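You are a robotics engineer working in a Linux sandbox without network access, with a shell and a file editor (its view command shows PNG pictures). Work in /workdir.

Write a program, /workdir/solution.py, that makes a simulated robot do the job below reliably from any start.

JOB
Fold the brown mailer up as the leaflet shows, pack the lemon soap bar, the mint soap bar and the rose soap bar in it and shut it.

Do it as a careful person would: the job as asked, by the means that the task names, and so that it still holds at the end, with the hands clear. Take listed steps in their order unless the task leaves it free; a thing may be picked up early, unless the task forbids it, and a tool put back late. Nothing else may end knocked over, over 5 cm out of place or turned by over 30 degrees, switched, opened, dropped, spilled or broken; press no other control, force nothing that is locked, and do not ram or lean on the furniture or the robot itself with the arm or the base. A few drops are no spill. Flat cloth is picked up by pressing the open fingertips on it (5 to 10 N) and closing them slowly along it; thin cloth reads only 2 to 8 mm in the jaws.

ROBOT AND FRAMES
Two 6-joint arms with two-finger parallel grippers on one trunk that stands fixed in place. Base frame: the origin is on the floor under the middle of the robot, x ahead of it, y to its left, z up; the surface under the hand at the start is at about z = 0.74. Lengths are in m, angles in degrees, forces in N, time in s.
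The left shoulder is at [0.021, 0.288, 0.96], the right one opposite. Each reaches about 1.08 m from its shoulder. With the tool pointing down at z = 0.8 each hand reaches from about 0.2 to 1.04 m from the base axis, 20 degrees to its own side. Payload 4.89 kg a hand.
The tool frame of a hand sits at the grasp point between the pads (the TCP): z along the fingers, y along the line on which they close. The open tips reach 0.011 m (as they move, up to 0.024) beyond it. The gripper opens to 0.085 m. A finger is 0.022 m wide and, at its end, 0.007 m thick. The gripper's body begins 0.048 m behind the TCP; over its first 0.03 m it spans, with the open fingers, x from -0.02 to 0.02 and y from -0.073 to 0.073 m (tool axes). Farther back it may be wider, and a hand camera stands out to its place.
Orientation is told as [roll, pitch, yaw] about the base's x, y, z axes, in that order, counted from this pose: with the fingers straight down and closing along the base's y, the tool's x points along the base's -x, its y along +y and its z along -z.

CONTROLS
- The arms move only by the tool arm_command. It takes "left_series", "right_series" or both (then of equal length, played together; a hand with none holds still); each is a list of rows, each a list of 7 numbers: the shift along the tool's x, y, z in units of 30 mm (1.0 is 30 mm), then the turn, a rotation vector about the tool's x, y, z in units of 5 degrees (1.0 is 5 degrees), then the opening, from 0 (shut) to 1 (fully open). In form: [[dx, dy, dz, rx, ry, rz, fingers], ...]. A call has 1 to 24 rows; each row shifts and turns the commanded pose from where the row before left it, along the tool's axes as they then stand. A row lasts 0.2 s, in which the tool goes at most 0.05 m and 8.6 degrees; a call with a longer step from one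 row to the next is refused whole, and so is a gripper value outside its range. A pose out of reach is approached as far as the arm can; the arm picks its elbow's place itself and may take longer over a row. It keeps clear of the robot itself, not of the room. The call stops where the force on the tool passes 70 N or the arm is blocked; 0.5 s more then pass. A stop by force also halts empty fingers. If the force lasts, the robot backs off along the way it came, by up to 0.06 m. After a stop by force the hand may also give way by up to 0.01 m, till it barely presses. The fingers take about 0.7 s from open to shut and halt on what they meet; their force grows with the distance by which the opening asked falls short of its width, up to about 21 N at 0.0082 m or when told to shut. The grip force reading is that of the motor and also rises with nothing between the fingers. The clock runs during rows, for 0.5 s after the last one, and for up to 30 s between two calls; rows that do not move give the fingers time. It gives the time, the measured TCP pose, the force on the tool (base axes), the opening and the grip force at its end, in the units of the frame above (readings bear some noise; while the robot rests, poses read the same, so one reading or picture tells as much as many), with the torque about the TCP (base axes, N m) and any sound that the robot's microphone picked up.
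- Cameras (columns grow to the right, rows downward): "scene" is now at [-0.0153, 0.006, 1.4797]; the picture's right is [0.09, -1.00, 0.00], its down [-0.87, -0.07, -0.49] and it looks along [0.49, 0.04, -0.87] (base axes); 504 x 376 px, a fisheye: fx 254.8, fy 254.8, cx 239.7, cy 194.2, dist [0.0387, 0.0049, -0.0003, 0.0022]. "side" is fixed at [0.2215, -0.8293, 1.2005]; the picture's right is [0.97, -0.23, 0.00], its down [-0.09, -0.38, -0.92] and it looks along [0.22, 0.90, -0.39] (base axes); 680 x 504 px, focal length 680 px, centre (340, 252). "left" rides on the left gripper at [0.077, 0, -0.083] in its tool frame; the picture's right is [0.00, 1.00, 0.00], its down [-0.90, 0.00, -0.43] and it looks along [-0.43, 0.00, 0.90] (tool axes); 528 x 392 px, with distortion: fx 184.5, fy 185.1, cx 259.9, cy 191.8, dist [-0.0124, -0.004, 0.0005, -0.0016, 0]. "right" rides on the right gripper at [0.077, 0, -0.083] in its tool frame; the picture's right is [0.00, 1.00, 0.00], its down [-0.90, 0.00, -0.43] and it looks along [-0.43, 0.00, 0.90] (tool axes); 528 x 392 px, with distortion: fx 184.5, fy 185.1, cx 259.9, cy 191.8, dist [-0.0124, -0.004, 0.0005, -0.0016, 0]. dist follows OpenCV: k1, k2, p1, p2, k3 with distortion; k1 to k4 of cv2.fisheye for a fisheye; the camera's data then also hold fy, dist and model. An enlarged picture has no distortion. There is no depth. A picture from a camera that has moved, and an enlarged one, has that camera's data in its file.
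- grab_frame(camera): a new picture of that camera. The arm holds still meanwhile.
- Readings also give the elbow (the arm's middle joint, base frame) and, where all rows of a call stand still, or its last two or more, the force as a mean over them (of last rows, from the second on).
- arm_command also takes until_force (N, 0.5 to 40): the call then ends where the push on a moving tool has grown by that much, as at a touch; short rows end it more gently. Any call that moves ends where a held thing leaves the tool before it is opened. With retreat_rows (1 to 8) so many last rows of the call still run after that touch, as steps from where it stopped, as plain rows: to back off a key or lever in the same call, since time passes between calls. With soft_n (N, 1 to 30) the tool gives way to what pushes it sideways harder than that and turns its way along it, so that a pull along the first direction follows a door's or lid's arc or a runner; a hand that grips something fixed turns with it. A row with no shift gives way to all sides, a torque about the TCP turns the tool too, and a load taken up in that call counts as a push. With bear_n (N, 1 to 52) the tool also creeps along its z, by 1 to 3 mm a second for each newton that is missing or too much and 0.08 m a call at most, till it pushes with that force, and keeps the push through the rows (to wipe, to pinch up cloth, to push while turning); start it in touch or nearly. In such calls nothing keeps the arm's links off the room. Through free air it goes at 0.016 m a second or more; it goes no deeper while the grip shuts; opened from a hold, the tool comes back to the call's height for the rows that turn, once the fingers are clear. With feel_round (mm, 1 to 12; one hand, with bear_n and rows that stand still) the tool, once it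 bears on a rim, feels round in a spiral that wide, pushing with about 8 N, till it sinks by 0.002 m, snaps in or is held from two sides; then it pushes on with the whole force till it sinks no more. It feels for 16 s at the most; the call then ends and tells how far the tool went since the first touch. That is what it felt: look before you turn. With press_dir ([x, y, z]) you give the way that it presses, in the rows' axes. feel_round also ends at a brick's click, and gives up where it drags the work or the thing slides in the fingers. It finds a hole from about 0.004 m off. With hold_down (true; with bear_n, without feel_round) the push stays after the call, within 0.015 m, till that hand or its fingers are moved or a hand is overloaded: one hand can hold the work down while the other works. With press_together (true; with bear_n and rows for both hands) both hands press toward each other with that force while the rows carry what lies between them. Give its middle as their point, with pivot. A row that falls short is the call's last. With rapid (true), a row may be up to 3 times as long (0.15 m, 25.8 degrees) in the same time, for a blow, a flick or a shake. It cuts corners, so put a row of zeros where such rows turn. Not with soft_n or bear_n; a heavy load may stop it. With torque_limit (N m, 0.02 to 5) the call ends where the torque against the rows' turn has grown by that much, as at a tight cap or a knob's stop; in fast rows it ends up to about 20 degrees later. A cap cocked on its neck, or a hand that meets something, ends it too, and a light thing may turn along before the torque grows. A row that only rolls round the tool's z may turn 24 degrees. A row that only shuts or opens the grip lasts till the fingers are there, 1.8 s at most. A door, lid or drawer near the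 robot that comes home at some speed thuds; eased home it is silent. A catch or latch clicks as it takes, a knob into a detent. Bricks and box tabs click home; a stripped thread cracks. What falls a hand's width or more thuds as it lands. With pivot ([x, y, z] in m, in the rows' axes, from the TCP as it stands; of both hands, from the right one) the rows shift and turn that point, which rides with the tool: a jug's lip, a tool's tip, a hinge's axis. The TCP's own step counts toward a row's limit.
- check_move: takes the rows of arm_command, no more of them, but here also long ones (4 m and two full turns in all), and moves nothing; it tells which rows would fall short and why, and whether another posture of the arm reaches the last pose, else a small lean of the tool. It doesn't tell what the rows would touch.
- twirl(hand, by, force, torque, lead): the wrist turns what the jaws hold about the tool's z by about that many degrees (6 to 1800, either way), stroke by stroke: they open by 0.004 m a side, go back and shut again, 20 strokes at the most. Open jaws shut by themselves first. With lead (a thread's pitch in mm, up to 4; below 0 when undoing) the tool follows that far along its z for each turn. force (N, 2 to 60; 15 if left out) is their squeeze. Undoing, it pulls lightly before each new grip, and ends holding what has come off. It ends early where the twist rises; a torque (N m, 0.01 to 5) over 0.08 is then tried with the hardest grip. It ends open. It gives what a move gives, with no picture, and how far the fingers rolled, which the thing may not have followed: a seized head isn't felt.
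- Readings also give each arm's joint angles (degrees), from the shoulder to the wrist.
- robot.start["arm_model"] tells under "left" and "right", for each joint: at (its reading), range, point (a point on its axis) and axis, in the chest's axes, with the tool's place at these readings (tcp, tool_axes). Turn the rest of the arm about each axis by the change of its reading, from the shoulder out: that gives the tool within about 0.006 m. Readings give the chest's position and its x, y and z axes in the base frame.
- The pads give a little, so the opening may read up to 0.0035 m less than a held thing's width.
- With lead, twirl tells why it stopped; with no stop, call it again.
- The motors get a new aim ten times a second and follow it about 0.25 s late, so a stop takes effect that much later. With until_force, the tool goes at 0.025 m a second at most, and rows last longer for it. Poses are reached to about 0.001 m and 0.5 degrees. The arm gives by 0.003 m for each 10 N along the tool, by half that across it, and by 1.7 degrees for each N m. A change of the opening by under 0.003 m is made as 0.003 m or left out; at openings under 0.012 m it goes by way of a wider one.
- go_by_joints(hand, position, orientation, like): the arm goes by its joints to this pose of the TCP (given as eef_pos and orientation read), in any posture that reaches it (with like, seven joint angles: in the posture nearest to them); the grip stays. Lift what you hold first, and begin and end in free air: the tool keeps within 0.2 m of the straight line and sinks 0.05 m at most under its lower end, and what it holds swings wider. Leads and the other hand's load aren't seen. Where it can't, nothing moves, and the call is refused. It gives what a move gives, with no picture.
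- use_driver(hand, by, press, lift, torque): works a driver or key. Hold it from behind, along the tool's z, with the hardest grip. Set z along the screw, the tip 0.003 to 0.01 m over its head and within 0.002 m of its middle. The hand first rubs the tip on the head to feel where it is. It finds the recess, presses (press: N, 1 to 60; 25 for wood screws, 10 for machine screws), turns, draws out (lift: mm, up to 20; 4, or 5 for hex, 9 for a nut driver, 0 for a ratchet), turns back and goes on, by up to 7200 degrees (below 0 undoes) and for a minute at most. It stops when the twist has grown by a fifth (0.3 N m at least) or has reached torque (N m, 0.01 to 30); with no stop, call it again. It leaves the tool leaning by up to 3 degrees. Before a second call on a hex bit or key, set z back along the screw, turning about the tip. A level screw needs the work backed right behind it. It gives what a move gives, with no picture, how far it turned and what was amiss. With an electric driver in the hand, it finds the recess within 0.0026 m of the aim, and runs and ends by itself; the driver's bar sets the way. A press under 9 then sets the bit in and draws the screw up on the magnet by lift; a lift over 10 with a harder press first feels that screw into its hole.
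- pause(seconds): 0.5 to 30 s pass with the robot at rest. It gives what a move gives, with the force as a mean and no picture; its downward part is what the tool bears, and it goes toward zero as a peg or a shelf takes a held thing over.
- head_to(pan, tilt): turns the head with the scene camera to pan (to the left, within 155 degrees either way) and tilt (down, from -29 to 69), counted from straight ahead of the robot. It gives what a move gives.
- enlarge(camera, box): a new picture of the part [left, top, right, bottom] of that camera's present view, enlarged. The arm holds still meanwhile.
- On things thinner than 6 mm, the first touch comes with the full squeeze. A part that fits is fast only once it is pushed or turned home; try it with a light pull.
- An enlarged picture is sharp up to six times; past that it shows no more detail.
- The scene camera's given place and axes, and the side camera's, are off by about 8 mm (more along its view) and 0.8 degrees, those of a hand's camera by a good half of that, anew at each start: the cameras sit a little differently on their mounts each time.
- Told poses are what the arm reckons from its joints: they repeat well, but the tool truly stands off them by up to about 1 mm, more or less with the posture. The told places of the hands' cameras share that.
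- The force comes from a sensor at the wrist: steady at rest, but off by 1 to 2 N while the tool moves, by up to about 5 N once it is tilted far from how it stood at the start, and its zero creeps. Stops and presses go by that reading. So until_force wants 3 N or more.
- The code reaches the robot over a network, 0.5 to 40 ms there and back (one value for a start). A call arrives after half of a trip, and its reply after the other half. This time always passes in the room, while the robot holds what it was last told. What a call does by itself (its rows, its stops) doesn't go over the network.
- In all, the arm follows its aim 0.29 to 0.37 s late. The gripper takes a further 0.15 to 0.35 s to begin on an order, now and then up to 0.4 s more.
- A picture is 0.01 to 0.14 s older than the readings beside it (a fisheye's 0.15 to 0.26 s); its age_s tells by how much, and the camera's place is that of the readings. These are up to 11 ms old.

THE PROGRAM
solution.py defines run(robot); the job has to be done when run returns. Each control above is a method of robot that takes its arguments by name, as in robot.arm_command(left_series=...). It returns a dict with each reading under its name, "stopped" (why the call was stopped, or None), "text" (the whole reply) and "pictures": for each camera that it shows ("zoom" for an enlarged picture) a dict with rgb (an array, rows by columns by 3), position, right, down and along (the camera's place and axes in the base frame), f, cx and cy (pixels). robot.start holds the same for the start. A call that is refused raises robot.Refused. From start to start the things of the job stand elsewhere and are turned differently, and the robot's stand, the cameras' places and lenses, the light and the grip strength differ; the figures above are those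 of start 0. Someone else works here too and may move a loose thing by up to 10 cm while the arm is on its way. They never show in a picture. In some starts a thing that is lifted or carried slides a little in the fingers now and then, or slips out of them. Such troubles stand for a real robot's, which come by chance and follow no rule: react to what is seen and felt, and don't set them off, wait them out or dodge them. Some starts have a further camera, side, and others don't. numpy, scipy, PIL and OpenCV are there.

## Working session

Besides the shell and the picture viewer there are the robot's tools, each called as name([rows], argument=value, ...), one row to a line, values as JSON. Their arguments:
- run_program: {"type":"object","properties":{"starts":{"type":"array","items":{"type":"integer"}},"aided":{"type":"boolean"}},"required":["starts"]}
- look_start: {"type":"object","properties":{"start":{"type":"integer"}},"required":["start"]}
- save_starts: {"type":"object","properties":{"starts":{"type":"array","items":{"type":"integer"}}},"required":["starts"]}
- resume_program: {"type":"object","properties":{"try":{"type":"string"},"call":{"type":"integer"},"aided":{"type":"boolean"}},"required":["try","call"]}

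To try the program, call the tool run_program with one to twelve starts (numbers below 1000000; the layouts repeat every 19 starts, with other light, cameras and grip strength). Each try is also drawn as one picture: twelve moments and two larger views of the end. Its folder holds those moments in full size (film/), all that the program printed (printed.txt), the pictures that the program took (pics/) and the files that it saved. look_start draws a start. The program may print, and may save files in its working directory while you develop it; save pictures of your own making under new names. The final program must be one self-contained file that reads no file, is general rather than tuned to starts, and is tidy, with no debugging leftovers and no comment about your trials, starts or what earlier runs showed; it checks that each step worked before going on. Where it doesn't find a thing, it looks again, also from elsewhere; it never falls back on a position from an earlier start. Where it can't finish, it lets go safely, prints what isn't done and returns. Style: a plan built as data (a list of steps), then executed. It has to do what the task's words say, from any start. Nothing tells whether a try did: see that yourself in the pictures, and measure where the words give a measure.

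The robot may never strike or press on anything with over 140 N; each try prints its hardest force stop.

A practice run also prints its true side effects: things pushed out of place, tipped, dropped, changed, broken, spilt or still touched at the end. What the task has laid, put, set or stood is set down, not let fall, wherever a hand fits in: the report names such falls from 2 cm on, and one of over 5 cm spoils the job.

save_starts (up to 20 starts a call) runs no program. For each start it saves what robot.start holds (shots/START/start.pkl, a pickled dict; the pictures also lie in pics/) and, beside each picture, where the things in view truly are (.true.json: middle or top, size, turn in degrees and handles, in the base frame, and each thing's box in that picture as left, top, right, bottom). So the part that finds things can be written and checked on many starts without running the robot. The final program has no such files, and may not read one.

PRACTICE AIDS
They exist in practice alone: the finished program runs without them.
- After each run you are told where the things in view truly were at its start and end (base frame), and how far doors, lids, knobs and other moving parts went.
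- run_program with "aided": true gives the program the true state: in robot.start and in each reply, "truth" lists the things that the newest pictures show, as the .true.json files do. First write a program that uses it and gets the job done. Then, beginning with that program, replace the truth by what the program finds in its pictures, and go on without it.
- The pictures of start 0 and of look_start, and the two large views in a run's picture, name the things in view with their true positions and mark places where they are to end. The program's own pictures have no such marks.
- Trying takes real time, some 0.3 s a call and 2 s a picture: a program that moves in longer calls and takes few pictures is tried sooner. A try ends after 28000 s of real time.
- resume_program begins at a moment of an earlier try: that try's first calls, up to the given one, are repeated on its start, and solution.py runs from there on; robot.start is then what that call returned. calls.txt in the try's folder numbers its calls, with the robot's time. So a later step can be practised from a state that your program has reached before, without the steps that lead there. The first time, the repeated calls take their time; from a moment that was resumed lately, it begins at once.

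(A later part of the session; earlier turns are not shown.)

```bash
cd /workdir && sed -n '/== 1 /,/== 2 /p' runs/067_start70/log.txt | cut -c1-200; sed -n '/== 1 /,/== 2 /p' runs/067_start75/log.txt | cut -c1-200
```

```text
== 1 make room round the blank (call 33, 46 s)
  next [408.9   1.4  -4. ] cost now 4689 z 740.3 edge 198
 34 r -125.1,-0.8,41.2 F 1,0,1 l 104.7,169.8,39.9 F 0,-0,-1 | 
 35 r -124.6,-0.5,12.8 F 0,-0,0 l 104.7,169.8,12.2 F 0,-1,-0 | 
 36 r -124.8,-0.5,2.4 F -2,-1,13 l 104.5,169.9,2.4 F -2,2,13 | 
 37 r -106.2,61.2,2.4 F 3,-1,11 l 176.4,63.1,2.4 F -4,6,13 | M-4.1,-8.3/-29.1
 39 r 33.9,-319.5,211.1 F -0,0,-0 l -11.7,318.5,209.8 F 0,-0,-1 | M0.4,4.7/1.0
  fit 40 share 0.90 at [410.3   4.5  -3. ] err [-0.7  1.4  0. ]  0.1s
  bar 42 lemon 0.28 at [134.8 287.5 -36. ] err [3.  0.5 0. ]
  bar 42 mint 0.37 at [ 172.5 -161.1  -21. ] err [-2.   1.5  2. ]
  bar 42 rose 0.37 at [ -22.3 -227.5  -69. ] err [-1.   2.5 -2. ]
  next [393.5  19.3 -33.7] cost now 17167 z 740.3 edge 198
 43 r 195.4,-0.2,40.9 F 0,0,0 l 44.7,234.5,40.9 F 0,-0,0 | M-0.3,1.1/0.2
 44 r 195.6,0.3,13.2 F 0,0,0 l 44.5,234.8,12.7 F -1,-1,-0 | 
 45 r 195.6,0.2,2.5 F -3,-2,11 l 44.7,234.7,2.3 F -2,-1,12 | 
 46 r 137.9,-97.7,2.5 F 3,2,10 l 156.3,180.1,2.7 F -4,4,12 | M-9.9,12.1/-31.7 mint(169,-181,8/-9)
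 48 r 209.9,-267.0,210.8 F 0,0,0 l -144.9,264.8,209.9 F 0,-0,-0 | M7.6,2.4/-1.3
  fit 49 share 0.93 at [400.9  16.2 -35.1] err [-0.3  0.8  0.1]  0.1s
  bar 51 lemon 0.27 at [-22.5 311.9  -3.9] err [ 4.  -0.8 -1. ]
  bar 51 mint 0.37 at [251.8 -67.4  23.1] err [-1.   1.2 -1. ]
  bar 51 rose 0.37 at [ 116.6 -209.   -36.9] err [-1.   2.2 -2. ]
  next [364.4  20.3 -65.1] cost now 1237671 z 740.3 edge 198
 52 r 195.4,0.6,40.5 F 0,0,1 l 45.3,234.7,40.4 F 0,-1,-0 | M-0.8,0.8/0.2
 53 r 195.0,-0.4,12.4 F 0,-0,0 l 45.0,234.8,12.8 F 1,-0,-1 | 
 54 r 195.4,0.1,2.5 F -2,-2,12 l 45.3,234.9,2.5 F -1,-3,11 | 
 55 r 122.2,-132.9,2.5 F 4,3,12 l 135.6,146.2,2.5 F -2,4,9 | M-25.2,-21.9/-29.2 mint(255,-72,8/29)
 57 r 332.0,-93.5,209.8 F -0,1,0 l -248.7,177.0,210.7 F 1,0,-1 | M7.7,-0.7/0.1
  fit 58 share 0.98 at [367.   12.3 -64.7] err [-0.6  0.3 -0.3]  0.1s
  bar 60 lemon 0.27 at [-162.4  292.7   28.7] err [ 4.  -0.7  2. ]
  bar 60 mint 0.36 at [267.7  93.4  58.7] err [-2.   0.3  0. ]
  bar 60 rose 0.37 at [215.3 -92.   -7.3] err [-1.   2.3 -2. ]
  next [340.  30. -95.] cost now 420605 z 740.3 edge 198
  carry 1 (42.0, -10) yaw -72 [[215, -92, 36, -72], [215, 160, 36, -72]] tight 68 0.0s
 61 r 214.1,-104.3,80.1 F -0,0,0 w64.9 | M-0.2,0.5/0.1
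  bar 63 rose 0.35 at [218.9 -91.5  -7.3] err [ 1.  -0.7 -2. ]
  carry 1 (42.0, -10) yaw -72 [[218, -91, 36, -72], [215, 160, 36, -72]] tight 73 0.0s
 64 r 218.2,-99.6,53.1 F -0,0,1 w64.9 | 
 65 r 218.8,-91.9,8.8 F -0,-0,1 w64.9 | 
 66 r 219.1,-91.2,9.9 F -1,-0,-0 w42.0 | rose(219,-93,11/-6)
 67 r 216.0,160.4,36.7 F -0,-1,-0 w42.0 | rose(216,160,38/-6)
 68 r 216.1,160.5,26.3 F -0,-0,1 w42.0 | rose(216,160,27/-6)
   (69 stopped in row 7 (right hand): the force on the tool changed by as much as )
 69 r 216.2,160.4,7.5 F 0,-0,1 w42.0 | rose(216,160,8/-6)
  fit 72 share 0.99 at [366.7  12.1 -64.7] err [-0.7  0.7 -0.3]  0.1s
  bar 74 lemon 0.26 at [-162.3  292.9   28.7] err [ 4.  -0.9  2. ]
  bar 74 mint 0.35 at [266.   94.6  58.7] err [-2.   2.1  0. ]
  bar 74 rose 0.29 at [212.8 159.6  -7.3] err [-2.   3.1 -1. ]
  next [340.  10. -90.] cost now 422401 z 740.3 edge 198
 75 r 44.3,-82.9,40.9 F -0,1,1 l -104.6,170.0,40.0 F -0,1,-0 | 
 76 r 44.0,-83.2,13.0 F -0,0,0 l -104.6,169.7,12.3 F 1,-0,-2 | 
 77 r 44.0,-83.4,2.5 F 1,-2,14 l -104.6,169.7,2.4 F -1,-2,12 | 
   (78 stopped in row 15 (right hand): the force on the tool passed its limit at 7)
!! Trouble while trying to make room round the blank: stopped in row 15 (right hand): the force on the tool passed its limit at 70 N (the readings are from after the stop)
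 79 r -8.5,-124.3,72.6 F -0,-0,-0 | M-2.3,-16.6/-22.6
 81 l -23.2,176.0,71.8 F 0,-1,-1 | 
  fit 84 share 0.10 at [354.9   8.9 -72. ] err [  0.4  -4.1 -15. ]  0.1s
  fit 87 share 0.98 at [350.3   7.1 -87.4] err [-0.1  0.8  0.4]  0.1s
  bar 89 lemon 0.26 at [-268.1  222.2   48.4] err [ 2.   0.1 -1. ]
  bar 89 mint 0.38 at [205.6 206.5  81.4] err [-2.   1.1  0. ]
  bar 89 rose 0.29 at [131.4 246.   15.4] err [-2.   2.1 -1. ]
  next [340.  10. -90.] cost now 670 z 740.3 edge 198
 90 r 45.0,-82.8,40.7 F 0,1,0 l -105.7,169.5,40.0 F 1,1,-0 | M-0.0,0.5/0.1
 91 r 45.0,-82.7,12.9 F 0,0,0 l -106.0,169.6,12.2 F 1,0,0 | 
 92 r 45.1,-82.5,2.3 F 2,-2,14 l -106.0,169.7,2.4 F -1,-3,14 | 
 93 r 36.4,-95.4,2.3 F 6,3,14 l -101.8,166.3,2.3 F -3,5,13 | M-2.5,-5.8/-1.8
 94 r 36.4,-97.3,150.0 F -0,-0,-0 l -101.0,163.0,149.7 F 1,1,-2 | M-2.3,-7.4/-1.9
 95 r 329.4,80.0,209.7 F -0,0,-0 l -311.2,80.3,208.9 F 1,1,-0 | M0.9,3.2/1.0
  fit 96 share 0.97 at [342.4   8.9 -89.5] err [-0.2  0.8  0.5]  0.0s
  bar 98 lemon 0.27 at [-273.9  222.2   53.5] err [ 4.  -0.1  2. ]
  bar 98 mint 0.38 at [200.1 221.7  83.5] err [-2.   0.9  0. ]
  bar 98 rose 0.28 at [122.4 258.4  17.5] err [-2.   3.9 -1. ]
  next None cost now 123 z 740.3 edge 198
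 99 r 328.9,74.5,209.6 F -0,0,0 l -311.5,80.7,208.9 F 1,1,0 | M-0.2,0.8/0.5
== 2 fold the front wall up (call 99, 185 s)
== 1 make room round the blank (call 33, 46 s)
  next [350.  30. -95.] cost now 171527 z 740.0 edge 198
  carry 1 (42.0, -10) yaw -120 [[136, 259, 36, -120], [169, 338, 36, -120]] tight 3 0.0s
 34 r 136.3,246.6,79.8 F -1,-0,0 w64.8 | 
  bar 36 mint 0.29 at [137.5 260.9  -7.5] err [ 0.  -0.6 -1. ]
  carry 1 (42.0, -10) yaw -120 [[137, 260, 36, -120], [169, 338, 36, -120]] tight 0 0.0s
 37 r 137.8,252.3,53.3 F -0,0,-0 w64.8 | 
 38 r 138.4,260.4,9.4 F -1,-0,1 w64.8 | 
 39 r 138.0,259.6,9.7 F 0,-0,-1 w41.9 | mint(137,260,11/-7)
 40 r 170.5,337.5,38.3 F -0,-0,-1 w41.9 | mint(170,337,39/-7)
 41 r 170.3,337.4,27.4 F -1,0,-0 w41.9 | mint(170,337,29/-7)
 42 r 170.3,337.0,7.9 F -1,-1,-1 w41.9 | mint(170,337,9/-7)
  fit 45 share 0.95 at [ 336.8  144.4 -112.6] err [0.1 0.1 0.1]  0.1s
  bar 47 lemon 0.26 at [-240.   139.8  -43.4] err [ 2.   0.4 -1. ]
  bar 47 mint 0.34 at [170.  336.2  -7.4] err [-1.   0.4  0. ]
  bar 47 rose 0.36 at [250.7 105.5  52.6] err [-1.   2.4  1. ]
  next [350.  30. -95.] cost now 171395 z 740.0 edge 198
  carry 1 (42.0, -10) yaw -60 [[250, 105, 36, -60], [280, 221, 36, -60]] tight 0 0.0s
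 48 r 260.7,96.2,80.0 F -0,0,0 w64.8 | 
  bar 50 rose 0.30 at [252.2 107.2  52.6] err [0.  0.4 1. ]
  carry 1 (42.0, -10) yaw -60 [[252, 107, 36, -60], [280, 221, 36, -60]] tight 0 0.0s
 51 r 258.8,101.3,53.0 F -1,-0,0 w64.8 | 
 52 r 252.3,105.9,9.1 F -1,0,0 w64.8 | 
 53 r 252.0,105.9,9.4 F -1,-0,-1 w41.9 | rose(252,105,12/53)
 54 r 280.6,220.5,37.2 F -0,1,-2 w41.9 | rose(281,220,39/53)
 55 r 280.5,220.3,26.9 F -0,-0,-1 w41.9 | rose(281,220,29/53)
 56 r 280.5,220.7,7.6 F -0,1,0 w41.9 | rose(281,220,10/53)
  fit 59 share 0.96 at [ 336.8  144.5 -112.6] err [0.3 0.1 0.1]  0.1s
  bar 61 lemon 0.26 at [-240.1  139.8  -43.4] err [ 2.   0.5 -1. ]
  bar 61 mint 0.34 at [170.  336.2  -7.4] err [-1.   0.5  0. ]
  bar 61 rose 0.36 at [280.  217.4  52.6] err [-2.   2.5  0. ]
  next [350.  30. -95.] cost now 171886 z 740.0 edge 198
 62 r 124.9,-1.2,39.6 F 0,-0,0 l -105.2,170.1,40.5 F -1,-0,-0 | 
 63 r 125.4,-0.8,12.2 F -0,-0,0 l -105.2,170.1,12.8 F -0,-0,1 | 
 64 r 124.7,-1.0,2.6 F 3,-1,14 l -105.2,170.3,2.5 F -0,-4,13 | 
 65 r 235.6,110.1,2.6 F -5,-5,13 l -36.8,189.8,2.5 F 4,-0,12 | M87.0,49.5/15.8
 67 r 342.7,96.9,211.3 F -1,-0,0 l -294.7,44.0,209.8 F -0,-0,-0 | M-15.2,-2.3/-1.8
  fit 68 share 0.98 at [348.8  45.8 -97. ] err [0.5 0.3 0.2]  0.1s
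  bar 70 lemon 0.27 at [-289.2  173.4  -59. ] err [ 0.  -0.2 -1. ]
  bar 70 mint 0.32 at [156.3 254.  -23. ] err [-1.   1.8  0. ]
  bar 70 rose 0.36 at [230.4 109.9  37. ] err [-2.   3.8  0. ]
  next None cost now 105 z 740.0 edge 198
 71 r 354.6,111.6,211.3 F -1,-1,0 l -280.5,37.2,209.9 F 0,0,-0 | M0.5,0.3/0.2
== 2 fold the front wall up (call 71, 118 s)
```

```bash
cd /workdir && for f in $(grep -l "passed its limit" runs/0[56]*/log.txt); do echo "#### $f"; grep -B9 -A3 "(.*passed its limit" $f | cut -c1-170; done; cat runs/067_start70/calls.txt | sed -n 76,80p | cut -c1-300
```

```text
#### runs/052_start51/log.txt
  pair (np.float64(52.162097734070905), (-112, -83), (105, 170))
  press [array([-1.2,  0.2,  5.9]), array([-0.5,  0.1,  6.1])]
  drag [array([-1.4,  2.3,  6.8]), array([ 2.7, -3. ,  6.7])]
  turn -31.2 of -38.0 [6.6 0.3 0. ]
  pair (np.float64(35.897423645438394), (112, -83), (-105, 170))
  press [array([-2. ,  0.7, 14.5]), array([-1.9, -1.1, 10.3])]
TROUBLE stopped: stopped in row 15 (left hand): the force on the tool passed its limit at 70 N (the readings are from after the stop); the commanded pose is now the me
at | l -100.0,179.6,3.1 F -0,0,2 | r 78.8,-103.5,3.3 F 0,1,-0 | M0.0,0.0/0.0
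ALL 
END 17.7
#### runs/057_start1/log.txt
 161 l -21.1,0.3,5.1 F -1,-4,24 | 
  fit 162 share 0.83 at [ 365.    26.  -100.3] err [0.9 0.1 0.1] l-1 tf-0 rlw-1 llw-0 0.1s
 163 r 240.6,-11.8,29.4 F 0,1,1 | 
 164 r 233.6,-11.6,0.1 F 9,1,5 | 
 165 r 194.8,-12.0,60.3 F 4,-1,6 | RIW=57 RWT=10
 166 r 242.8,-11.7,19.7 F 0,0,1 | RIW=25 RWT=1
 167 r 242.8,-11.4,3.1 F -0,0,2 | 
 168 r 54.3,-12.0,91.6 F 2,-0,2 | RIW=53 ROW=90 RWT=12
 169 r 75.6,14.3,47.8 F -0,-1,2 w44.7 | RIW=118 ROW=87 RWT=9
   (170 stopped in row 5 (left hand): the force on the tool passed its limit at 70 )
!! Trouble while trying to fold the right side wall up and roll it in: stopped in row 5 (left hand): the force on the tool passed its limit at 70 N (the readings are from
 171 r 85.8,-20.0,250.3 F -0,-0,1 w27.6 | BW=85 M1.8,-5.4/-4.9 RBE=89 ROW=50
 172 l -37.5,-7.6,249.1 F 1,1,-1 | RIW=71 RWT=18
  fit 174 share 0.74 at [ 359.6   25.4 -105.4] err [ 0.6 -0.   0.4] l-6 tf-1 rlw-6 llw-4 0.1s
#### runs/057_start10/log.txt
  bar 42 rose 0.27 at [133.4 232.8  35.7] err [0.3 1.3 0. ]
  next None cost now 49 z 740.0
 43 r 472.1,-32.1,209.2 F -0,1,0 l -167.0,5.1,210.0 F -0,1,0 | M-0.2,-0.6/0.2
== 2 fold the front wall up (call 43, 65 s)
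 44 r -17.8,27.8,34.5 F 0,0,0 | 
 45 r -17.7,28.3,10.9 F -0,-0,1 | 
 46 r -17.8,28.0,5.4 F 6,-9,32 | 
  fit 47 share 0.88 at [424.1 153.8 -86.7] err [ 0.4 -0.4  0. ]  0.1s
 48 l -28.3,-129.0,30.5 F 1,-0,-0 | 
   (49 stopped in row 9 (left hand): the force on the tool passed its limit at 70 )
!! Trouble while trying to fold the front wall up: stopped in row 9 (left hand): the force on the tool passed its limit at 70 N (the readings are from after the stop)
 50 r 12.2,47.2,247.8 F -0,-0,0 | M-0.0,0.8/-0.0
  fit 53 share 0.97 at [425.3 153.9 -86.8] err [ 0.1 -0.2  0.1]  0.1s
 54 r -17.7,27.3,32.7 F 0,-0,0 | M0.0,-0.4/0.0
 55 r -17.8,27.6,9.7 F 0,-0,1 | 
 56 r -17.7,27.5,5.2 F 7,-10,35 | 
  fit 57 share 0.87 at [425.3 154.1 -86.7] err [ 0.2 -0.5 -0.1]  0.1s
 58 l -28.6,-130.0,30.5 F 0,-1,0 | 
   (59 stopped in row 9 (left hand): the force on the tool passed its limit at 70 )
!! Trouble while trying to fold the front wall up: stopped in row 9 (left hand): the force on the tool passed its limit at 70 N (the readings are from after the stop)
 60 r 9.8,45.5,248.1 F 0,-0,-0 | M0.1,0.6/-0.0
  fit 63 share 0.97 at [426.5 154.2 -86.8] err [-0.  -0.6  0. ]  0.1s
 64 r -19.1,27.1,33.4 F 0,-0,0 | M0.2,-0.6/0.0
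 65 r -19.1,27.0,10.8 F 0,0,0 | 
 66 r -19.1,27.0,5.4 F 6,-9,35 | 
  fit 67 share 0.86 at [426.9 154.6 -86.8] err [ 0.6 -1.  -0. ]  0.1s
 68 l -27.9,-130.7,31.0 F 0,-0,-0 | 
   (69 stopped in row 9 (left hand): the force on the tool passed its limit at 70 )
!! Trouble while trying to fold the front wall up: stopped in row 9 (left hand): the force on the tool passed its limit at 70 N (the readings are from after the stop)
  fit 73 share 0.97 at [427.2 154.2 -86.9] err [-0. -1. -0.]  0.1s
!! Not done: fold the front wall up
ALL 
#### runs/057_start13/log.txt
 57 r 337.4,-112.7,210.8 F -1,0,0 l -228.5,186.2,209.3 F -1,0,-0 | M7.7,4.8/3.2
  fit 58 share 0.99 at [369.   26.  -59.4] err [0.9 0.4 0.4]  0.1s
  bar 60 lemon 0.21 at [-125.2  294.9   20.4] err [2. 0. 0.]
  bar 60 mint 0.35 at [284.   59.7  53.4] err [-1.  1. -1.]
  bar 60 rose 0.36 at [ 216.5 -121.2   -9.6] err [-2.  2.  1.]
  next [340.  40. -95.] cost now 31848 z 740.4
 61 r 195.3,-0.2,40.9 F -1,0,1 l -194.7,-1.2,41.2 F 0,1,0 | M0.3,0.2/0.1
 62 r 195.6,-0.9,12.5 F -1,1,1 l -194.7,-0.6,13.2 F -0,-0,1 | 
 63 r 195.7,-0.6,2.4 F -1,-3,15 l -194.5,-0.5,2.1 F -3,-2,20 | 
   (64 stopped in row 8 (left hand): the force on the tool passed its limit at 70 )
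!! Trouble while trying to make room round the blank: stopped in row 8 (left hand): the force on the tool passed its limit at 70 N (the readings are from after the stop)
 65 r 190.2,-32.2,250.0 F -0,0,-0 | M-2.6,-0.5/-6.7
  fit 68 share 0.99 at [366.7  27.7 -66.2] err [0.1 0.8 0.2]  0.1s
  next [340.  40. -95.] cost now 16564 z 740.4
 69 r 195.8,-1.1,40.5 F -1,1,1 l -195.4,-0.5,39.9 F -0,0,0 | M-0.1,0.6/0.2
 70 r 196.0,-0.4,12.2 F -1,0,1 l -195.2,-0.1,12.5 F -0,-0,1 | 
 71 r 196.0,-0.2,2.4 F -1,-3,16 l -195.0,0.2,1.9 F -2,-2,20 | 
   (72 stopped in row 13 (left hand): the force on the tool passed its limit at 70)
!! Trouble while trying to make room round the blank: stopped in row 13 (left hand): the force on the tool passed its limit at 70 N (the readings are from after the stop)
 73 r 189.7,-81.6,250.7 F -0,0,-0 | M-7.5,-6.5/-14.6 rose(238,-112,8/13)
  fit 76 share 0.98 at [357.5  32.1 -80.8] err [ 0.2 -0.4 -0.2]  0.1s
  next [340.  40. -95.] cost now 7564 z 740.4
--
 235 r 21.1,1.1,4.9 F 2,-3,24 | 
  fit 236 share 0.78 at [348.1  41.5 -92.4] err [0.3 0.2 0.6] l0 tf0 rlw0 llw0 0.1s
 237 l -240.4,-12.2,29.3 F -1,-0,0 | 
 238 l -233.0,-11.9,-0.2 F -7,-0,4 | 
 239 l -195.6,-11.8,59.5 F -4,-1,4 | LIW=54 LWT=11
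 240 l -243.5,-12.4,19.0 F -0,-1,0 | LIW=24 LWT=1
 241 l -243.4,-12.1,3.0 F 1,1,1 | 
 242 l -54.0,-12.5,91.1 F -1,-1,2 | LIW=54 LWT=12
 243 l -75.3,14.0,47.8 F 0,2,2 w45.2 | LIW=118 LOW=87 LWT=9
   (244 stopped in row 5 (right hand): the force on the tool passed its limit at 70)
!! Trouble while trying to fold the left side wall up and roll it in: stopped in row 5 (right hand): the force on the tool passed its limit at 70 N (the readings are from
 245 r 39.3,-6.6,249.4 F -0,-0,-0 | LBE=90 LIW=127 LOW=90 LWT=43 M2.5,0.4/0.2
 246 l -84.5,-19.5,250.3 F -0,4,0 w17.5 | L=-3 LIW=129 LWT=37 M-6.1,-40.5/1.3
   (247 stopped in row 3 (left hand): the force on the tool passed its limit at 95 )
!! Trouble while recovering: stopped in row 3 (left hand): the force on the tool passed its limit at 95 N (the readings are from after the stop)
  fit 248 share 0.11 at [344.   40.9 -96.3] err [-10.9 -27.4   1.9] l1 tf-7 rlw-0 llw5 0.1s
  fit 251 share 0.55 at [427.8  36.  -96.8] err [  -5.8 -111.3    2.5] l-7 tf-2 rlw-12 llw0 0.1s
   (252 stopped in row 3 (right hand): the force on the tool passed its limit at 92)
!! Trouble while trying to fold the left side wall up and roll it in: stopped in row 3 (right hand): the force on the tool passed its limit at 92 N (the readings are from
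   (253 stopped in row 3 (right hand): the force on the tool passed its limit at 10)
!! Trouble while recovering: stopped in row 3 (right hand): the force on the tool passed its limit at 101 N (the readings are from after the stop)
  fit 254 share 0.45 at [437.8  15.5 -98. ] err [ -18.1 -109.4    4.3] l15 tf14 rlw-32 llw8 0.1s
  fit 257 share 0.49 at [438.   26.5 -97.5] err [  -8.2 -108.     3.8] l10 tf4 rlw-36 llw8 0.1s
  fit 260 share 0.47 at [438.   26.3 -97.5] err [  -8.4 -108.     3.7] l10 tf0 rlw-35 llw6 0.1s
#### runs/057_start18/log.txt
  bar 51 rose 0.35 at [255.9  50.8  46.1] err [-3.   3.1  1. ]
  next None cost now 2347 z 739.5
 52 r 417.2,183.5,211.5 F -1,-0,0 l -198.0,7.3,210.7 F 0,-0,0 | M-0.4,1.2/0.1
== 2 fold the front wall up (call 52, 86 s)
 53 r -18.1,26.9,35.6 F -0,0,1 | 
 54 r -18.4,27.9,12.2 F -1,1,2 | 
 55 r -18.1,27.7,5.3 F 6,-4,33 | 
  fit 56 share 0.89 at [ 357.9  132.3 -106.1] err [-0.3  1.4  0.1]  0.1s
 57 l -28.5,-129.3,30.3 F 0,0,0 | 
   (58 stopped in row 9 (left hand): the force on the tool passed its limit at 70 )
!! Trouble while trying to fold the front wall up: stopped in row 9 (left hand): the force on the tool passed its limit at 70 N (the readings are from after the stop)
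  fit 62 share 0.97 at [ 358.3  132.1 -106.1] err [-0.5  1.4  0.1]  0.1s
 63 r -18.9,27.8,35.0 F -1,0,1 | 
 64 r -18.8,27.6,11.9 F -0,0,2 | 
 65 r -18.6,28.0,5.1 F 6,-5,33 | 
  fit 66 share 0.88 at [ 358.4  132.  -106. ] err [-0.3  1.2  0.1]  0.1s
 67 l -27.5,-130.4,31.8 F -0,-0,0 | 
   (68 stopped in row 9 (left hand): the force on the tool passed its limit at 70 )
!! Trouble while trying to fold the front wall up: stopped in row 9 (left hand): the force on the tool passed its limit at 70 N (the readings are from after the stop)
 69 r 9.8,47.4,249.5 F -0,-0,1 | M-0.1,2.3/0.0
  fit 72 share 0.97 at [ 359.6  131.6 -106.1] err [-0.5  1.4  0.2]  0.1s
 73 r -19.5,27.3,34.7 F 0,0,2 | M-0.2,1.1/0.0
#### runs/057_start6/log.txt
  bar 32 lemon 0.21 at [-189.3  248.2   32.6] err [ 2.  -0.2  0. ]
  bar 32 mint 0.32 at [341.5 185.2  14.6] err [-1.   0.8 -1. ]
  bar 32 rose 0.28 at [186.3 168.  -33.4] err [-0.  -0.2  2. ]
 33 r 285.5,51.5,209.9 F 0,0,-0 l -339.8,187.2,210.1 F -0,-0,0 | M-0.2,0.9/-0.4
== 1 make room round the blank (call 33, 45 s)
  next [340. -30. -85.] cost now 5640 z 740.2
 34 r 195.3,-0.4,41.1 F 0,-0,0 l -195.7,-0.4,39.9 F -0,0,-0 | 
 35 r 195.3,-0.2,12.3 F 1,-0,0 l -195.5,-0.1,12.4 F -0,0,-0 | 
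 36 r 195.2,0.0,2.3 F 0,-3,18 l -195.4,-0.1,2.4 F -3,-2,19 | 
   (37 stopped in row 8 (left hand): the force on the tool passed its limit at 70 )
!! Trouble while trying to make room round the blank: stopped in row 8 (left hand): the force on the tool passed its limit at 70 N (the readings are from after the stop)
 38 r 190.2,6.9,249.9 F 1,0,0 | M-8.0,22.1/-4.5
  fit 41 share 0.98 at [329.  -40.2 -82. ] err [-0.1  0.1  0. ]  0.1s
  next [340. -30. -85.] cost now 448 z 740.2
#### runs/058_start18/log.txt
      (66.5, 0) (28, np.float64(-129.17320455285807), np.float64(0.7673212111853783)) [0.06, -0.09, 0.0] [23.0, 6.0, 0.0, 154.8, 156.9, 89.5, 6.9]
 64 l -27.8,-129.0,1.2 F -1,-0,3 | 
      (66.5, -1) (28, np.float64(-129.17320455285807), np.float64(-0.23267878881462167)) [0.08, -0.13, 0.02] [23.0, 6.0, 0.0, 154.8, 157.0, 89.5, 6.9]
 65 l -27.8,-129.0,1.2 F 0,-3,7 | 
      (65.5, -1) (28, np.float64(-128.17320455285807), np.float64(-0.23267878881462167)) [0.09, -0.05, 0.0] [23.0, 6.0, 0.0, 154.7, 156.9, 89.5, 6.9]
 66 l -27.9,-128.5,1.3 F 1,-5,9 | 
      (64.5, -1) (28, np.float64(-127.17320455285807), np.float64(-0.23267878881462167)) [0.01, -0.03, 0.01] [22.9, 6.0, 0.0, 154.6, 156.7, 89.4, 6.8]
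 67 l -27.9,-127.9,1.1 F -1,-4,8 | 
      (63.5, -1) (28, np.float64(-126.17320455285807), np.float64(-0.23267878881462167)) [0.1, -0.02, 0.01] [23.0, 6.1, 0.0, 154.5, 156.6, 89.5, 6.9]
   (68 stopped in row 1 (left hand): the force on the tool passed its limit at 70 )
clock: 106.7
left_eef_pos: [0.246, 0.1936, 0.765]
left_orientation: [0.0, 4.1, -16.1]
--
right_grip_width: 0.0
right_grasp_force: 22.6
right_joint angles: [36.5, 37.5, 0.0, 112.7, 161.7, 62.6, 51.7]
right_elbow: [0.2639, -0.2609, 1.2969]
left joints allow a turn about the tool's z of: [180.0, -160.0]
chest position: [0.0002, -0.0001, 0.96]
chest axes: [[1.0, 0.0, -0.0002], [0.0, 1.0, 0.0002], [0.0002, -0.0002, 1.0]]
head pan, tilt: [0.0, 60.0]
stops so far: 1, the hardest at 70 N
stopped in row 1 (left hand): the force on the tool passed its limit at 70 N (the readings are from after the stop); the commanded pose is now the measured one
ALL 
END 106.7
#### runs/059_start18/log.txt
 55 r -17.8,27.3,34.7 F -0,1,1 | M-0.4,1.3/0.1 lemo(-228,140,8/-49) mint(160,220,8/-13) rose(258,55,8/45)
 56 r -18.5,27.5,12.1 F -0,1,1 | 
 57 r -18.4,27.6,5.1 F 6,-5,33 | 
 58 l -28.0,-129.6,31.1 F 0,-0,0 | 
   (59 stopped in row 5 (left hand): the force on the tool passed its limit at 70 )
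Traceback (most recent call last):
  File "solution.py", line 1349, in run
    if 'before' in globals(): before(job)
--
    ~~~~~~^^^^^^^^^^^^^^^^^^^^^^^^^^^^^^^^^^^^^^^^^^^^^^^^^^^^^^^^^^^^^^^^^^^^^^^^^^^^^^^^^^^^^^^
  File "solution.py", line 495, in go
    return self.arms.move({side: self.frame.path(keys, side)}, **options)
           ~~~~~~~~~~~~~~^^^^^^^^^^^^^^^^^^^^^^^^^^^^^^^^^^^^^^^^^^^^^^^^
  File "solution.py", line 1311, in g
    t = time.process_time(); r = f(*a, **k); G['dt'] = time.process_time() - t; after(r, *a, **k); return r
                                 ~^^^^^^^^^
  File "solution.py", line 454, in move
    raise Trouble(stopped.split(';')[0])
<run_path>.Trouble: stopped in row 5 (left hand): the force on the tool passed its limit at 70 N (the readings are from after the stop)

#### runs/060_start18/log.txt
 55 r -17.8,27.3,34.7 F -0,1,1 | 
 56 r -18.5,27.5,12.1 F -0,1,1 | 
 57 r -18.4,27.6,5.1 F 6,-5,33 | 
 58 l -28.0,-129.6,31.1 F 0,-0,0 | 
 59 l -27.9,-162.9,3.9 F 0,0,0 | 
 60 l -27.4,-162.0,1.3 F 0,-0,4 | 
   ok ('down', 28, 100)
 61 l -27.4,-162.1,1.2 F 2,-1,10 | 
   ok ('down', 28, 100)
   (62 stopped in row 4 (left hand): the force on the tool passed its limit at 76 )
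   FAIL outward on bench [ -28.3 -158.5    1.8] [-0.5 -0.  -1.5] [24.0, 2.8, 0.0, 158.2, 156.8, 89.6, 8.0]
   (63 stopped in row 1 (left hand): the force on the tool passed its limit at 70 )
   FAIL inward on bench [ -27.9 -157.6    2.4] [ 0.3 -1.3 -1.7] [24.0, 2.8, 0.0, 158.1, 156.8, 89.6, 8.0]
   (64 stopped in row 1 (left hand): the force on the tool passed its limit at 70 )
Traceback (most recent call last):
  File "solution.py", line 1349, in run
    if 'before' in globals(): before(job)
--
    ~~~~~~^^^^^^^^^^^^^^^^^^^^^^^^^
  File "solution.py", line 495, in go
    return self.arms.move({side: self.frame.path(keys, side)}, **options)
           ~~~~~~~~~~~~~~^^^^^^^^^^^^^^^^^^^^^^^^^^^^^^^^^^^^^^^^^^^^^^^^
  File "solution.py", line 1311, in g
    t = time.process_time(); r = f(*a, **k); G['dt'] = time.process_time() - t; after(r, *a, **k); return r
                                 ~^^^^^^^^^
  File "solution.py", line 454, in move
    raise Trouble(stopped.split(';')[0])
<run_path>.Trouble: stopped in row 1 (left hand): the force on the tool passed its limit at 70 N (the readings are from after the stop)

#### runs/063_start10/log.txt
   (180 right hand out of reach, approached as far as the arm can: row 17 (row 17: joint 3 at its end (1 is at the shoulder); sh)
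!! Trouble while trying to square the front and back walls: a pose is out of reach
   (181 right hand out of reach, approached as far as the arm can: row 5 (row 5: joint 3 at its end (1 is at the shoulder); shor)
!! Trouble while recovering: a pose is out of reach
  fit 182 share 0.85 at [450.8 159.8 -91.9] err [ 1.7 -0.3 -0.2] l5 tf-2 rlw19 llw2 0.1s
 183 l -30.2,-4.1,40.0 F -2,1,-1 | M0.7,-1.5/0.2
 184 l -21.4,0.7,11.6 F -1,1,-0 | 
 185 l -21.3,0.9,4.9 F -1,-4,24 | 
  fit 186 share 0.84 at [449.7 160.5 -91.9] err [ 1.5 -0.5 -0. ] l5 tf-0 rlw20 llw-71 0.1s
   (187 stopped in row 9 (left hand): the force on the tool passed its limit at 70 )
!! Trouble while trying to square the front and back walls: stopped in row 9 (left hand): the force on the tool passed its limit at 70 N (the readings are from after the 
 188 r 101.5,45.9,261.1 F 1,0,0 | BW=88 M2.7,-12.3/-23.1
  fit 192 share 0.83 at [ 437.2  158.9 -115.3] err [0.6 0.2 0.1] l11 tf-3 rlw0 llw4 0.1s
!! Not done: square the front and back walls
#### runs/063_start13/log.txt
 92 r 269.6,13.8,7.9 F -0,-0,0 w42.1 | rose(270,13,9/-9)
  fit 95 share 0.99 at [372.2  24.9 -62.8] err [-0.  -0.4 -0.2]  0.1s
  bar 97 lemon 0.20 at [-145.6  285.8   23.8] err [3.  0.9 0. ]
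  bar 97 mint 0.34 at [300.6  95.1  35.8] err [-3.   2.9 -1. ]
  bar 97 rose 0.31 at [265.7  14.1  -9.2] err [-1.   2.9  0. ]
  next [340.  10. -90.] cost now 43131 z 740.3 edge 198
 98 r 44.2,-83.9,40.6 F -0,0,0 l -105.0,169.4,41.6 F 0,-0,1 | 
 99 r 44.2,-84.2,13.1 F -1,0,0 l -105.1,168.9,13.7 F 0,1,0 | 
 100 r 44.0,-84.0,2.5 F 0,-3,14 l -105.1,169.0,2.4 F -1,-1,11 | 
   (101 stopped in row 15 (right hand): the force on the tool passed its limit at 7)
!! Trouble while trying to make room round the blank: stopped in row 15 (right hand): the force on the tool passed its limit at 70 N (the readings are from after the stop
 103 r 11.3,-130.5,260.3 F -0,0,-1 | M3.5,-20.7/-18.2
  fit 107 share 0.09 at [362.5  16.5 -69.6] err [  1.6  -8.2 -11.4]  0.1s
  fit 110 share 0.97 at [355.1  12.8 -81.2] err [0.6 0.1 0.2]  0.1s
#### runs/065_start43/log.txt
  bar 32 lemon 0.26 at [-139.1  278.5   40.3] err [ 2.  -0.6  2. ]
  bar 32 mint 0.35 at [317.9 -58.7 -73.7] err [-2.   1.4  0. ]
  bar 32 rose 0.27 at [289.9 187.7  16.3] err [0.  2.4 0. ]
 33 r 331.7,-94.0,209.3 F -0,0,-0 l -245.8,183.5,209.5 F 1,-1,0 | M-0.2,0.9/0.3
== 1 make room round the blank (call 33, 45 s)
  next [330.   0. -90.] cost now 42801 z 740.2 edge 194
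 34 r 45.4,-83.0,40.3 F -0,-1,0 l -104.8,170.8,40.2 F -0,-1,1 | 
 35 r 45.3,-82.8,11.7 F -0,-0,1 l -104.8,170.3,12.3 F 1,0,1 | 
 36 r 45.4,-82.7,2.1 F 1,-2,15 l -104.8,170.2,2.7 F -2,-2,14 | 
   (37 stopped in row 17 (right hand): the force on the tool passed its limit at 7)
!! Trouble while trying to make room round the blank: stopped in row 17 (right hand): the force on the tool passed its limit at 70 N (the readings are from after the stop
 38 r 7.2,-138.3,72.8 F -0,-0,-0 | M6.6,-26.1/-22.6
 40 l -18.9,166.8,72.6 F 0,-1,0 | 
  fit 43 share 0.08 at [352.3   6.2 -71.5] err [  0.4 -12.  -15.5]  0.1s
#### runs/067_start70/log.txt
 69 r 216.2,160.4,7.5 F 0,-0,1 w42.0 | rose(216,160,8/-6)
  fit 72 share 0.99 at [366.7  12.1 -64.7] err [-0.7  0.7 -0.3]  0.1s
  bar 74 lemon 0.26 at [-162.3  292.9   28.7] err [ 4.  -0.9  2. ]
  bar 74 mint 0.35 at [266.   94.6  58.7] err [-2.   2.1  0. ]
  bar 74 rose 0.29 at [212.8 159.6  -7.3] err [-2.   3.1 -1. ]
  next [340.  10. -90.] cost now 422401 z 740.3 edge 198
 75 r 44.3,-82.9,40.9 F -0,1,1 l -104.6,170.0,40.0 F -0,1,-0 | 
 76 r 44.0,-83.2,13.0 F -0,0,0 l -104.6,169.7,12.3 F 1,-0,-2 | 
 77 r 44.0,-83.4,2.5 F 1,-2,14 l -104.6,169.7,2.4 F -1,-2,12 | 
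   (78 stopped in row 15 (right hand): the force on the tool passed its limit at 7)
!! Trouble while trying to make room round the blank: stopped in row 15 (right hand): the force on the tool passed its limit at 70 N (the readings are from after the stop
 79 r -8.5,-124.3,72.6 F -0,-0,-0 | M-2.3,-16.6/-22.6
 81 l -23.2,176.0,71.8 F 0,-1,-1 | 
  fit 84 share 0.10 at [354.9   8.9 -72. ] err [  0.4  -4.1 -15. ]  0.1s
76 140.5 s arm_command
77 142.0 s arm_command
78 145.8 s arm_command
79 148.5 s arm_command
80 152.5 s arm_command
```

```bash
cd /workdir && for r in 067_start58 065_start53 067_start61; do sed -n '/== 5 /,/== 6 /p' runs/$r/log.txt | cut -c1-200; done; sed -n '/== 10 /,/== 11 /p' runs/067_start70/log.txt | cut -c1-200
```

```text
== 5 fold the left back ear in (call 99, 210 s)
 100 r 29.8,-4.1,40.4 F 1,-1,0 | BW=87 RBE=-12 TF=-2
 101 r 21.2,0.7,11.6 F 1,0,-0 | 
 102 r 20.7,0.5,4.9 F 4,-3,20 | 
  fit 103 share 0.81 at [ 372.2   46.1 -101. ] err [ 0.2 -0.2  0.4] l0 tf-3 rlw0 llw-0 0.1s
 104 l -137.7,36.8,18.6 F -1,1,-1 w85.0 | 
 105 l -131.6,8.5,26.3 F -1,4,-1 w42.5 | BW=95 LBE=33
 106 l -89.6,10.7,31.6 F -2,1,-2 w22.7 | BW=80 LBE=104 LLW=8 M2.4,0.7/-0.6
 107 l -62.9,29.3,13.4 F -1,1,-2 | LBE=144 M1.8,4.2/-3.2
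 109 l -229.4,-25.9,149.9 F 0,1,-0 | LBE=85
  fit 112 share 0.93 at [ 376.2   44.4 -104.6] err [ 0.6 -0.2  0.3] l-4 tf0 rlw-4 llw5 0.1s
  gauge left back ear 87 M0.6,-0.2/0.3
== 6 fold the left front ear in (call 112, 247 s)
== 5 fold the left back ear in (call 99, 208 s)
 100 r 29.4,-4.8,40.3 F 0,1,0 | 
 101 r 20.7,0.1,12.3 F -0,0,-1 | LBE=-12
 102 r 20.7,0.2,4.8 F 3,-4,24 | 
  fit 103 share 0.81 at [333.5  52.7 -93.5] err [ 0.3 -0.4  0.3] l-0 tf-1 rlw0 llw0 0.1s
 104 l -138.0,37.9,18.2 F -1,-1,-0 w85.0 | 
   (105 left hand out of reach, approached as far as the arm can: row 5 (row 5: the arm would meet the robot's body; short by 0.)
!! Trouble while trying to fold the left back ear in: a pose is out of reach
 106 r 38.3,-8.1,71.9 F -1,1,-0 | BW=92 LBE=11 M4.9,-4.8/4.4
 107 r 38.2,-7.5,260.3 F -1,1,-1 | BW=90 M5.3,-5.8/5.0
   (108 left hand out of reach, approached as far as the arm can: row 5 (row 5: the arm would meet the robot's body; short by 0.)
 109 l -189.7,14.2,259.7 F -0,-0,-0 w62.4 | BW=87
  fit 111 share 0.90 at [327.5  48.  -88.6] err [ 0.  -0.5  0.6] l-0 tf-1 rlw-1 llw-1 0.1s
  bar 113 lemon 0.32 at [-233.2  194.4   88.6] err [ 2.  1. -2.]
  bar 113 mint 0.33 at [205.7 145.4 -16.4] err [ 0.  2. -1.]
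  bar 113 rose 0.28 at [134.2 243.2 -22.4] err [0. 0. 2.]
 114 r 30.0,-4.3,40.0 F -0,0,1 | M0.5,-0.2/0.2
 115 r 21.6,1.2,11.6 F -0,0,0 | 
 116 r 21.6,1.3,4.9 F 2,-2,24 | 
  fit 117 share 0.74 at [327.7  47.6 -88.6] err [-0.  -0.3  0.2] l-0 tf-1 rlw0 llw-0 0.1s
 118 l -138.1,38.2,17.9 F -0,-0,-0 w85.0 | 
   (119 left hand out of reach, approached as far as the arm can: row 3 (row 3: the arm would meet the robot's body; short by 0.)
!! Trouble while trying to fold the left back ear in: a pose is out of reach
 120 r 38.4,-7.1,72.3 F -0,1,-0 | 
   (122 left hand out of reach, approached as far as the arm can: row 6 (row 6: the arm would meet the robot's body; short by 0.)
  fit 125 share 0.89 at [327.2  47.8 -88.1] err [ 0.8 -0.2  0.1] l-0 tf-1 rlw-0 llw-1 0.1s
  bar 127 lemon 0.31 at [-231.7  196.5   88.1] err [ 2.   0.8 -2. ]
  bar 127 mint 0.33 at [206.8 144.2 -16.9] err [ 0.   1.8 -1. ]
  bar 127 rose 0.28 at [136.  242.5 -22.9] err [ 0.  -0.2  2. ]
 128 r 30.3,-4.7,40.1 F -1,1,0 | 
 129 r 21.3,0.4,11.9 F 0,1,0 | 
 130 r 21.4,0.4,4.8 F 3,-2,23 | 
  fit 131 share 0.75 at [327.2  47.2 -88.1] err [ 0.3 -0.6  0.2] l-0 tf-1 rlw0 llw-0 0.1s
 132 l -138.0,38.2,17.8 F 0,-1,-0 w85.0 | 
   (133 left hand out of reach, approached as far as the arm can: row 3 (row 3: the arm would meet the robot's body; short by 0.)
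!! Trouble while trying to fold the left back ear in: a pose is out of reach
 134 r 38.6,-8.2,71.7 F -0,1,0 | 
   (136 left hand out of reach, approached as far as the arm can: row 6 (row 6: the arm would meet the robot's body; short by 0.)
 138 r 370.7,79.6,210.1 F 0,1,-0 l -268.3,102.9,210.9 F 0,-0,1 | M0.2,-1.2/0.1
  fit 139 share 0.89 at [327.   47.5 -88. ] err [ 0.4 -1.  -0. ] l-0 tf-1 rlw-1 llw-1 0.1s
  bar 141 lemon 0.30 at [-231.1  197.3   88. ] err [ 2.   0.5 -2. ]
  bar 141 mint 0.34 at [207.2 143.7 -17. ] err [ 0.   1.5 -1. ]
  bar 141 rose 0.28 at [136.7 242.3 -23. ] err [ 0.  -0.5  2. ]
 142 r 30.1,-4.7,40.2 F -0,1,0 | 
 143 r 21.1,-0.0,11.2 F 0,1,1 | 
 144 r 21.1,0.2,4.5 F 4,-3,23 | 
  fit 145 share 0.74 at [327.   46.9 -88. ] err [-0.  -0.5  0.2] l-0 tf-1 rlw0 llw-0 0.1s
 146 l -137.1,38.1,18.9 F 0,-1,-0 w85.0 | 
   (147 left hand out of reach, approached as far as the arm can: row 3 (row 3: the arm would meet the robot's body; short by 0.)
!! Trouble while trying to fold the left back ear in: a pose is out of reach
 148 r 37.8,-8.2,71.6 F -0,2,-1 | 
   (150 left hand out of reach, approached as far as the arm can: row 6 (row 6: the arm would meet the robot's body; short by 0.)
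 151 l -189.5,22.7,260.4 F -0,-0,-1 w74.4 | M0.5,-1.3/0.6
  fit 153 share 0.89 at [326.3  47.  -87.6] err [ 1.  -0.3  0.6] l-0 tf-1 rlw-1 llw-1 0.1s
  bar 155 lemon 0.33 at [-231.9  199.5   87.6] err [ 2.  2. -2.]
  bar 155 mint 0.34 at [208.1 143.2 -17.4] err [ 0.  1. -1.]
  bar 155 rose 0.26 at [136.1 242.3 -23.4] err [0. 1. 2.]
!! Not done: fold the left back ear in
ALL BW=87 FW=91 L=1 LBE=11 LFE=-26 RBE=-12 RFE=-26
END 329.7
== 5 fold the left back ear in (call 99, 210 s)
 100 r 29.3,-4.2,40.6 F 0,1,1 | 
 101 r 20.5,1.4,11.8 F -0,1,1 | 
 102 r 20.5,1.1,4.8 F 3,-3,23 | 
  fit 103 share 0.88 at [394.3  67.5 -84.9] err [-1.  -0.6  0.1] l0 tf1 rlw0 llw0 0.1s
 104 l -138.4,36.5,18.2 F -1,-1,-0 w85.0 | 
 105 l -133.1,7.1,26.2 F -2,1,-1 w42.2 | BW=94 LBE=36
 106 l -90.3,9.4,31.5 F -3,-0,-1 w22.7 | BW=86 LBE=112
 107 l -63.4,28.7,13.9 F -2,-1,-0 | BW=80 LBE=157
 109 l -230.9,-25.4,150.4 F -0,-0,-0 | LBE=94
  fit 112 share 0.95 at [394.5  67.9 -84.7] err [-0.2 -0.4  0.2] l-2 tf-1 rlw-2 llw-2 0.1s
  gauge left back ear 87 
== 6 fold the left front ear in (call 112, 248 s)
== 10 fold the right side wall up and roll it in (call 222, 509 s)
 223 l -31.5,-4.6,39.3 F 0,-0,-0 | 
 224 l -22.5,1.4,11.1 F 1,0,-1 | 
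 225 l -22.8,1.4,4.7 F -2,-3,23 | 
  fit 226 share 0.82 at [342.9   5.1 -86.8] err [ 1.4 -0.4  0.2] l1 tf-2 rlw-0 llw1 0.1s
 227 r 216.7,-12.9,129.7 F 0,0,0 | M1.4,-0.2/0.4
 228 r 217.2,-13.0,10.3 F 0,0,0 | 
   (229 stopped in row 7 (right hand): the force on the tool changed by as much as )
 230 l -20.8,1.2,4.7 F -5,-3,24 | 
 230 r 217.2,-13.0,2.8 F 0,1,1 | 
 231 r 217.2,-11.8,15.2 F 0,0,-0 | 
  level -0.6
 232 r 233.7,-11.9,0.1 F 12,-1,4 | 
 233 r 195.0,-12.1,60.3 F 4,-1,5 | RIW=58 RWT=9
 234 r 242.8,-11.7,19.5 F -0,0,0 | RIW=26 RWT=1
 235 r 242.4,-11.5,3.7 F -0,0,0 | 
 236 r 53.4,-11.7,92.5 F 2,1,1 | RIW=53 ROW=90 RWT=12
 237 r 75.6,14.4,48.8 F -0,-1,2 w45.5 | RIW=116 ROW=88 RWT=9
 238 r 83.1,20.8,34.1 F -2,1,3 w27.5 | RBE=90 RIW=140 ROW=90
 239 l -21.4,0.6,8.8 F 0,-1,-1 | M2.7,0.3/0.4
 240 r 89.5,21.1,24.8 F 1,0,4 w10.8 | M0.4,-0.3/0.8 RIW=124 RWT=54
 241 r 89.7,20.6,16.5 F 1,0,15 w9.2 | M0.1,0.5/0.2 RIW=119 RWT=60
 242 r 89.8,20.5,15.4 F 1,-3,23 w9.2 | RFE=90 RIW=112 RWT=68
 243 r 90.1,20.5,14.6 F 2,-3,33 w9.7 | 
 244 r 89.9,20.1,13.8 F 3,-1,45 w9.7 | RIW=109 RWT=71
   (245 heard: click)
 245 r 89.9,19.1,10.9 F 2,-2,51 w9.7 | RIW=86 RWT=95
 246 r 89.8,18.6,10.4 F 2,-1,65 w9.7 | 
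 249 r 328.8,58.7,208.8 F -0,0,-0 l -311.2,95.1,208.1 F 0,1,-1 | M0.1,0.1/0.8
  fit 250 share 0.94 at [343.7   3.9 -86.7] err [-1.2 -0.6  0.7] l2 tf-3 rlw-1 llw5 0.1s
  gauge right outer wall 90 M-1.2,-0.6/0.7
== 11 fold the left side wall up and roll it in (call 250, 561 s)
```

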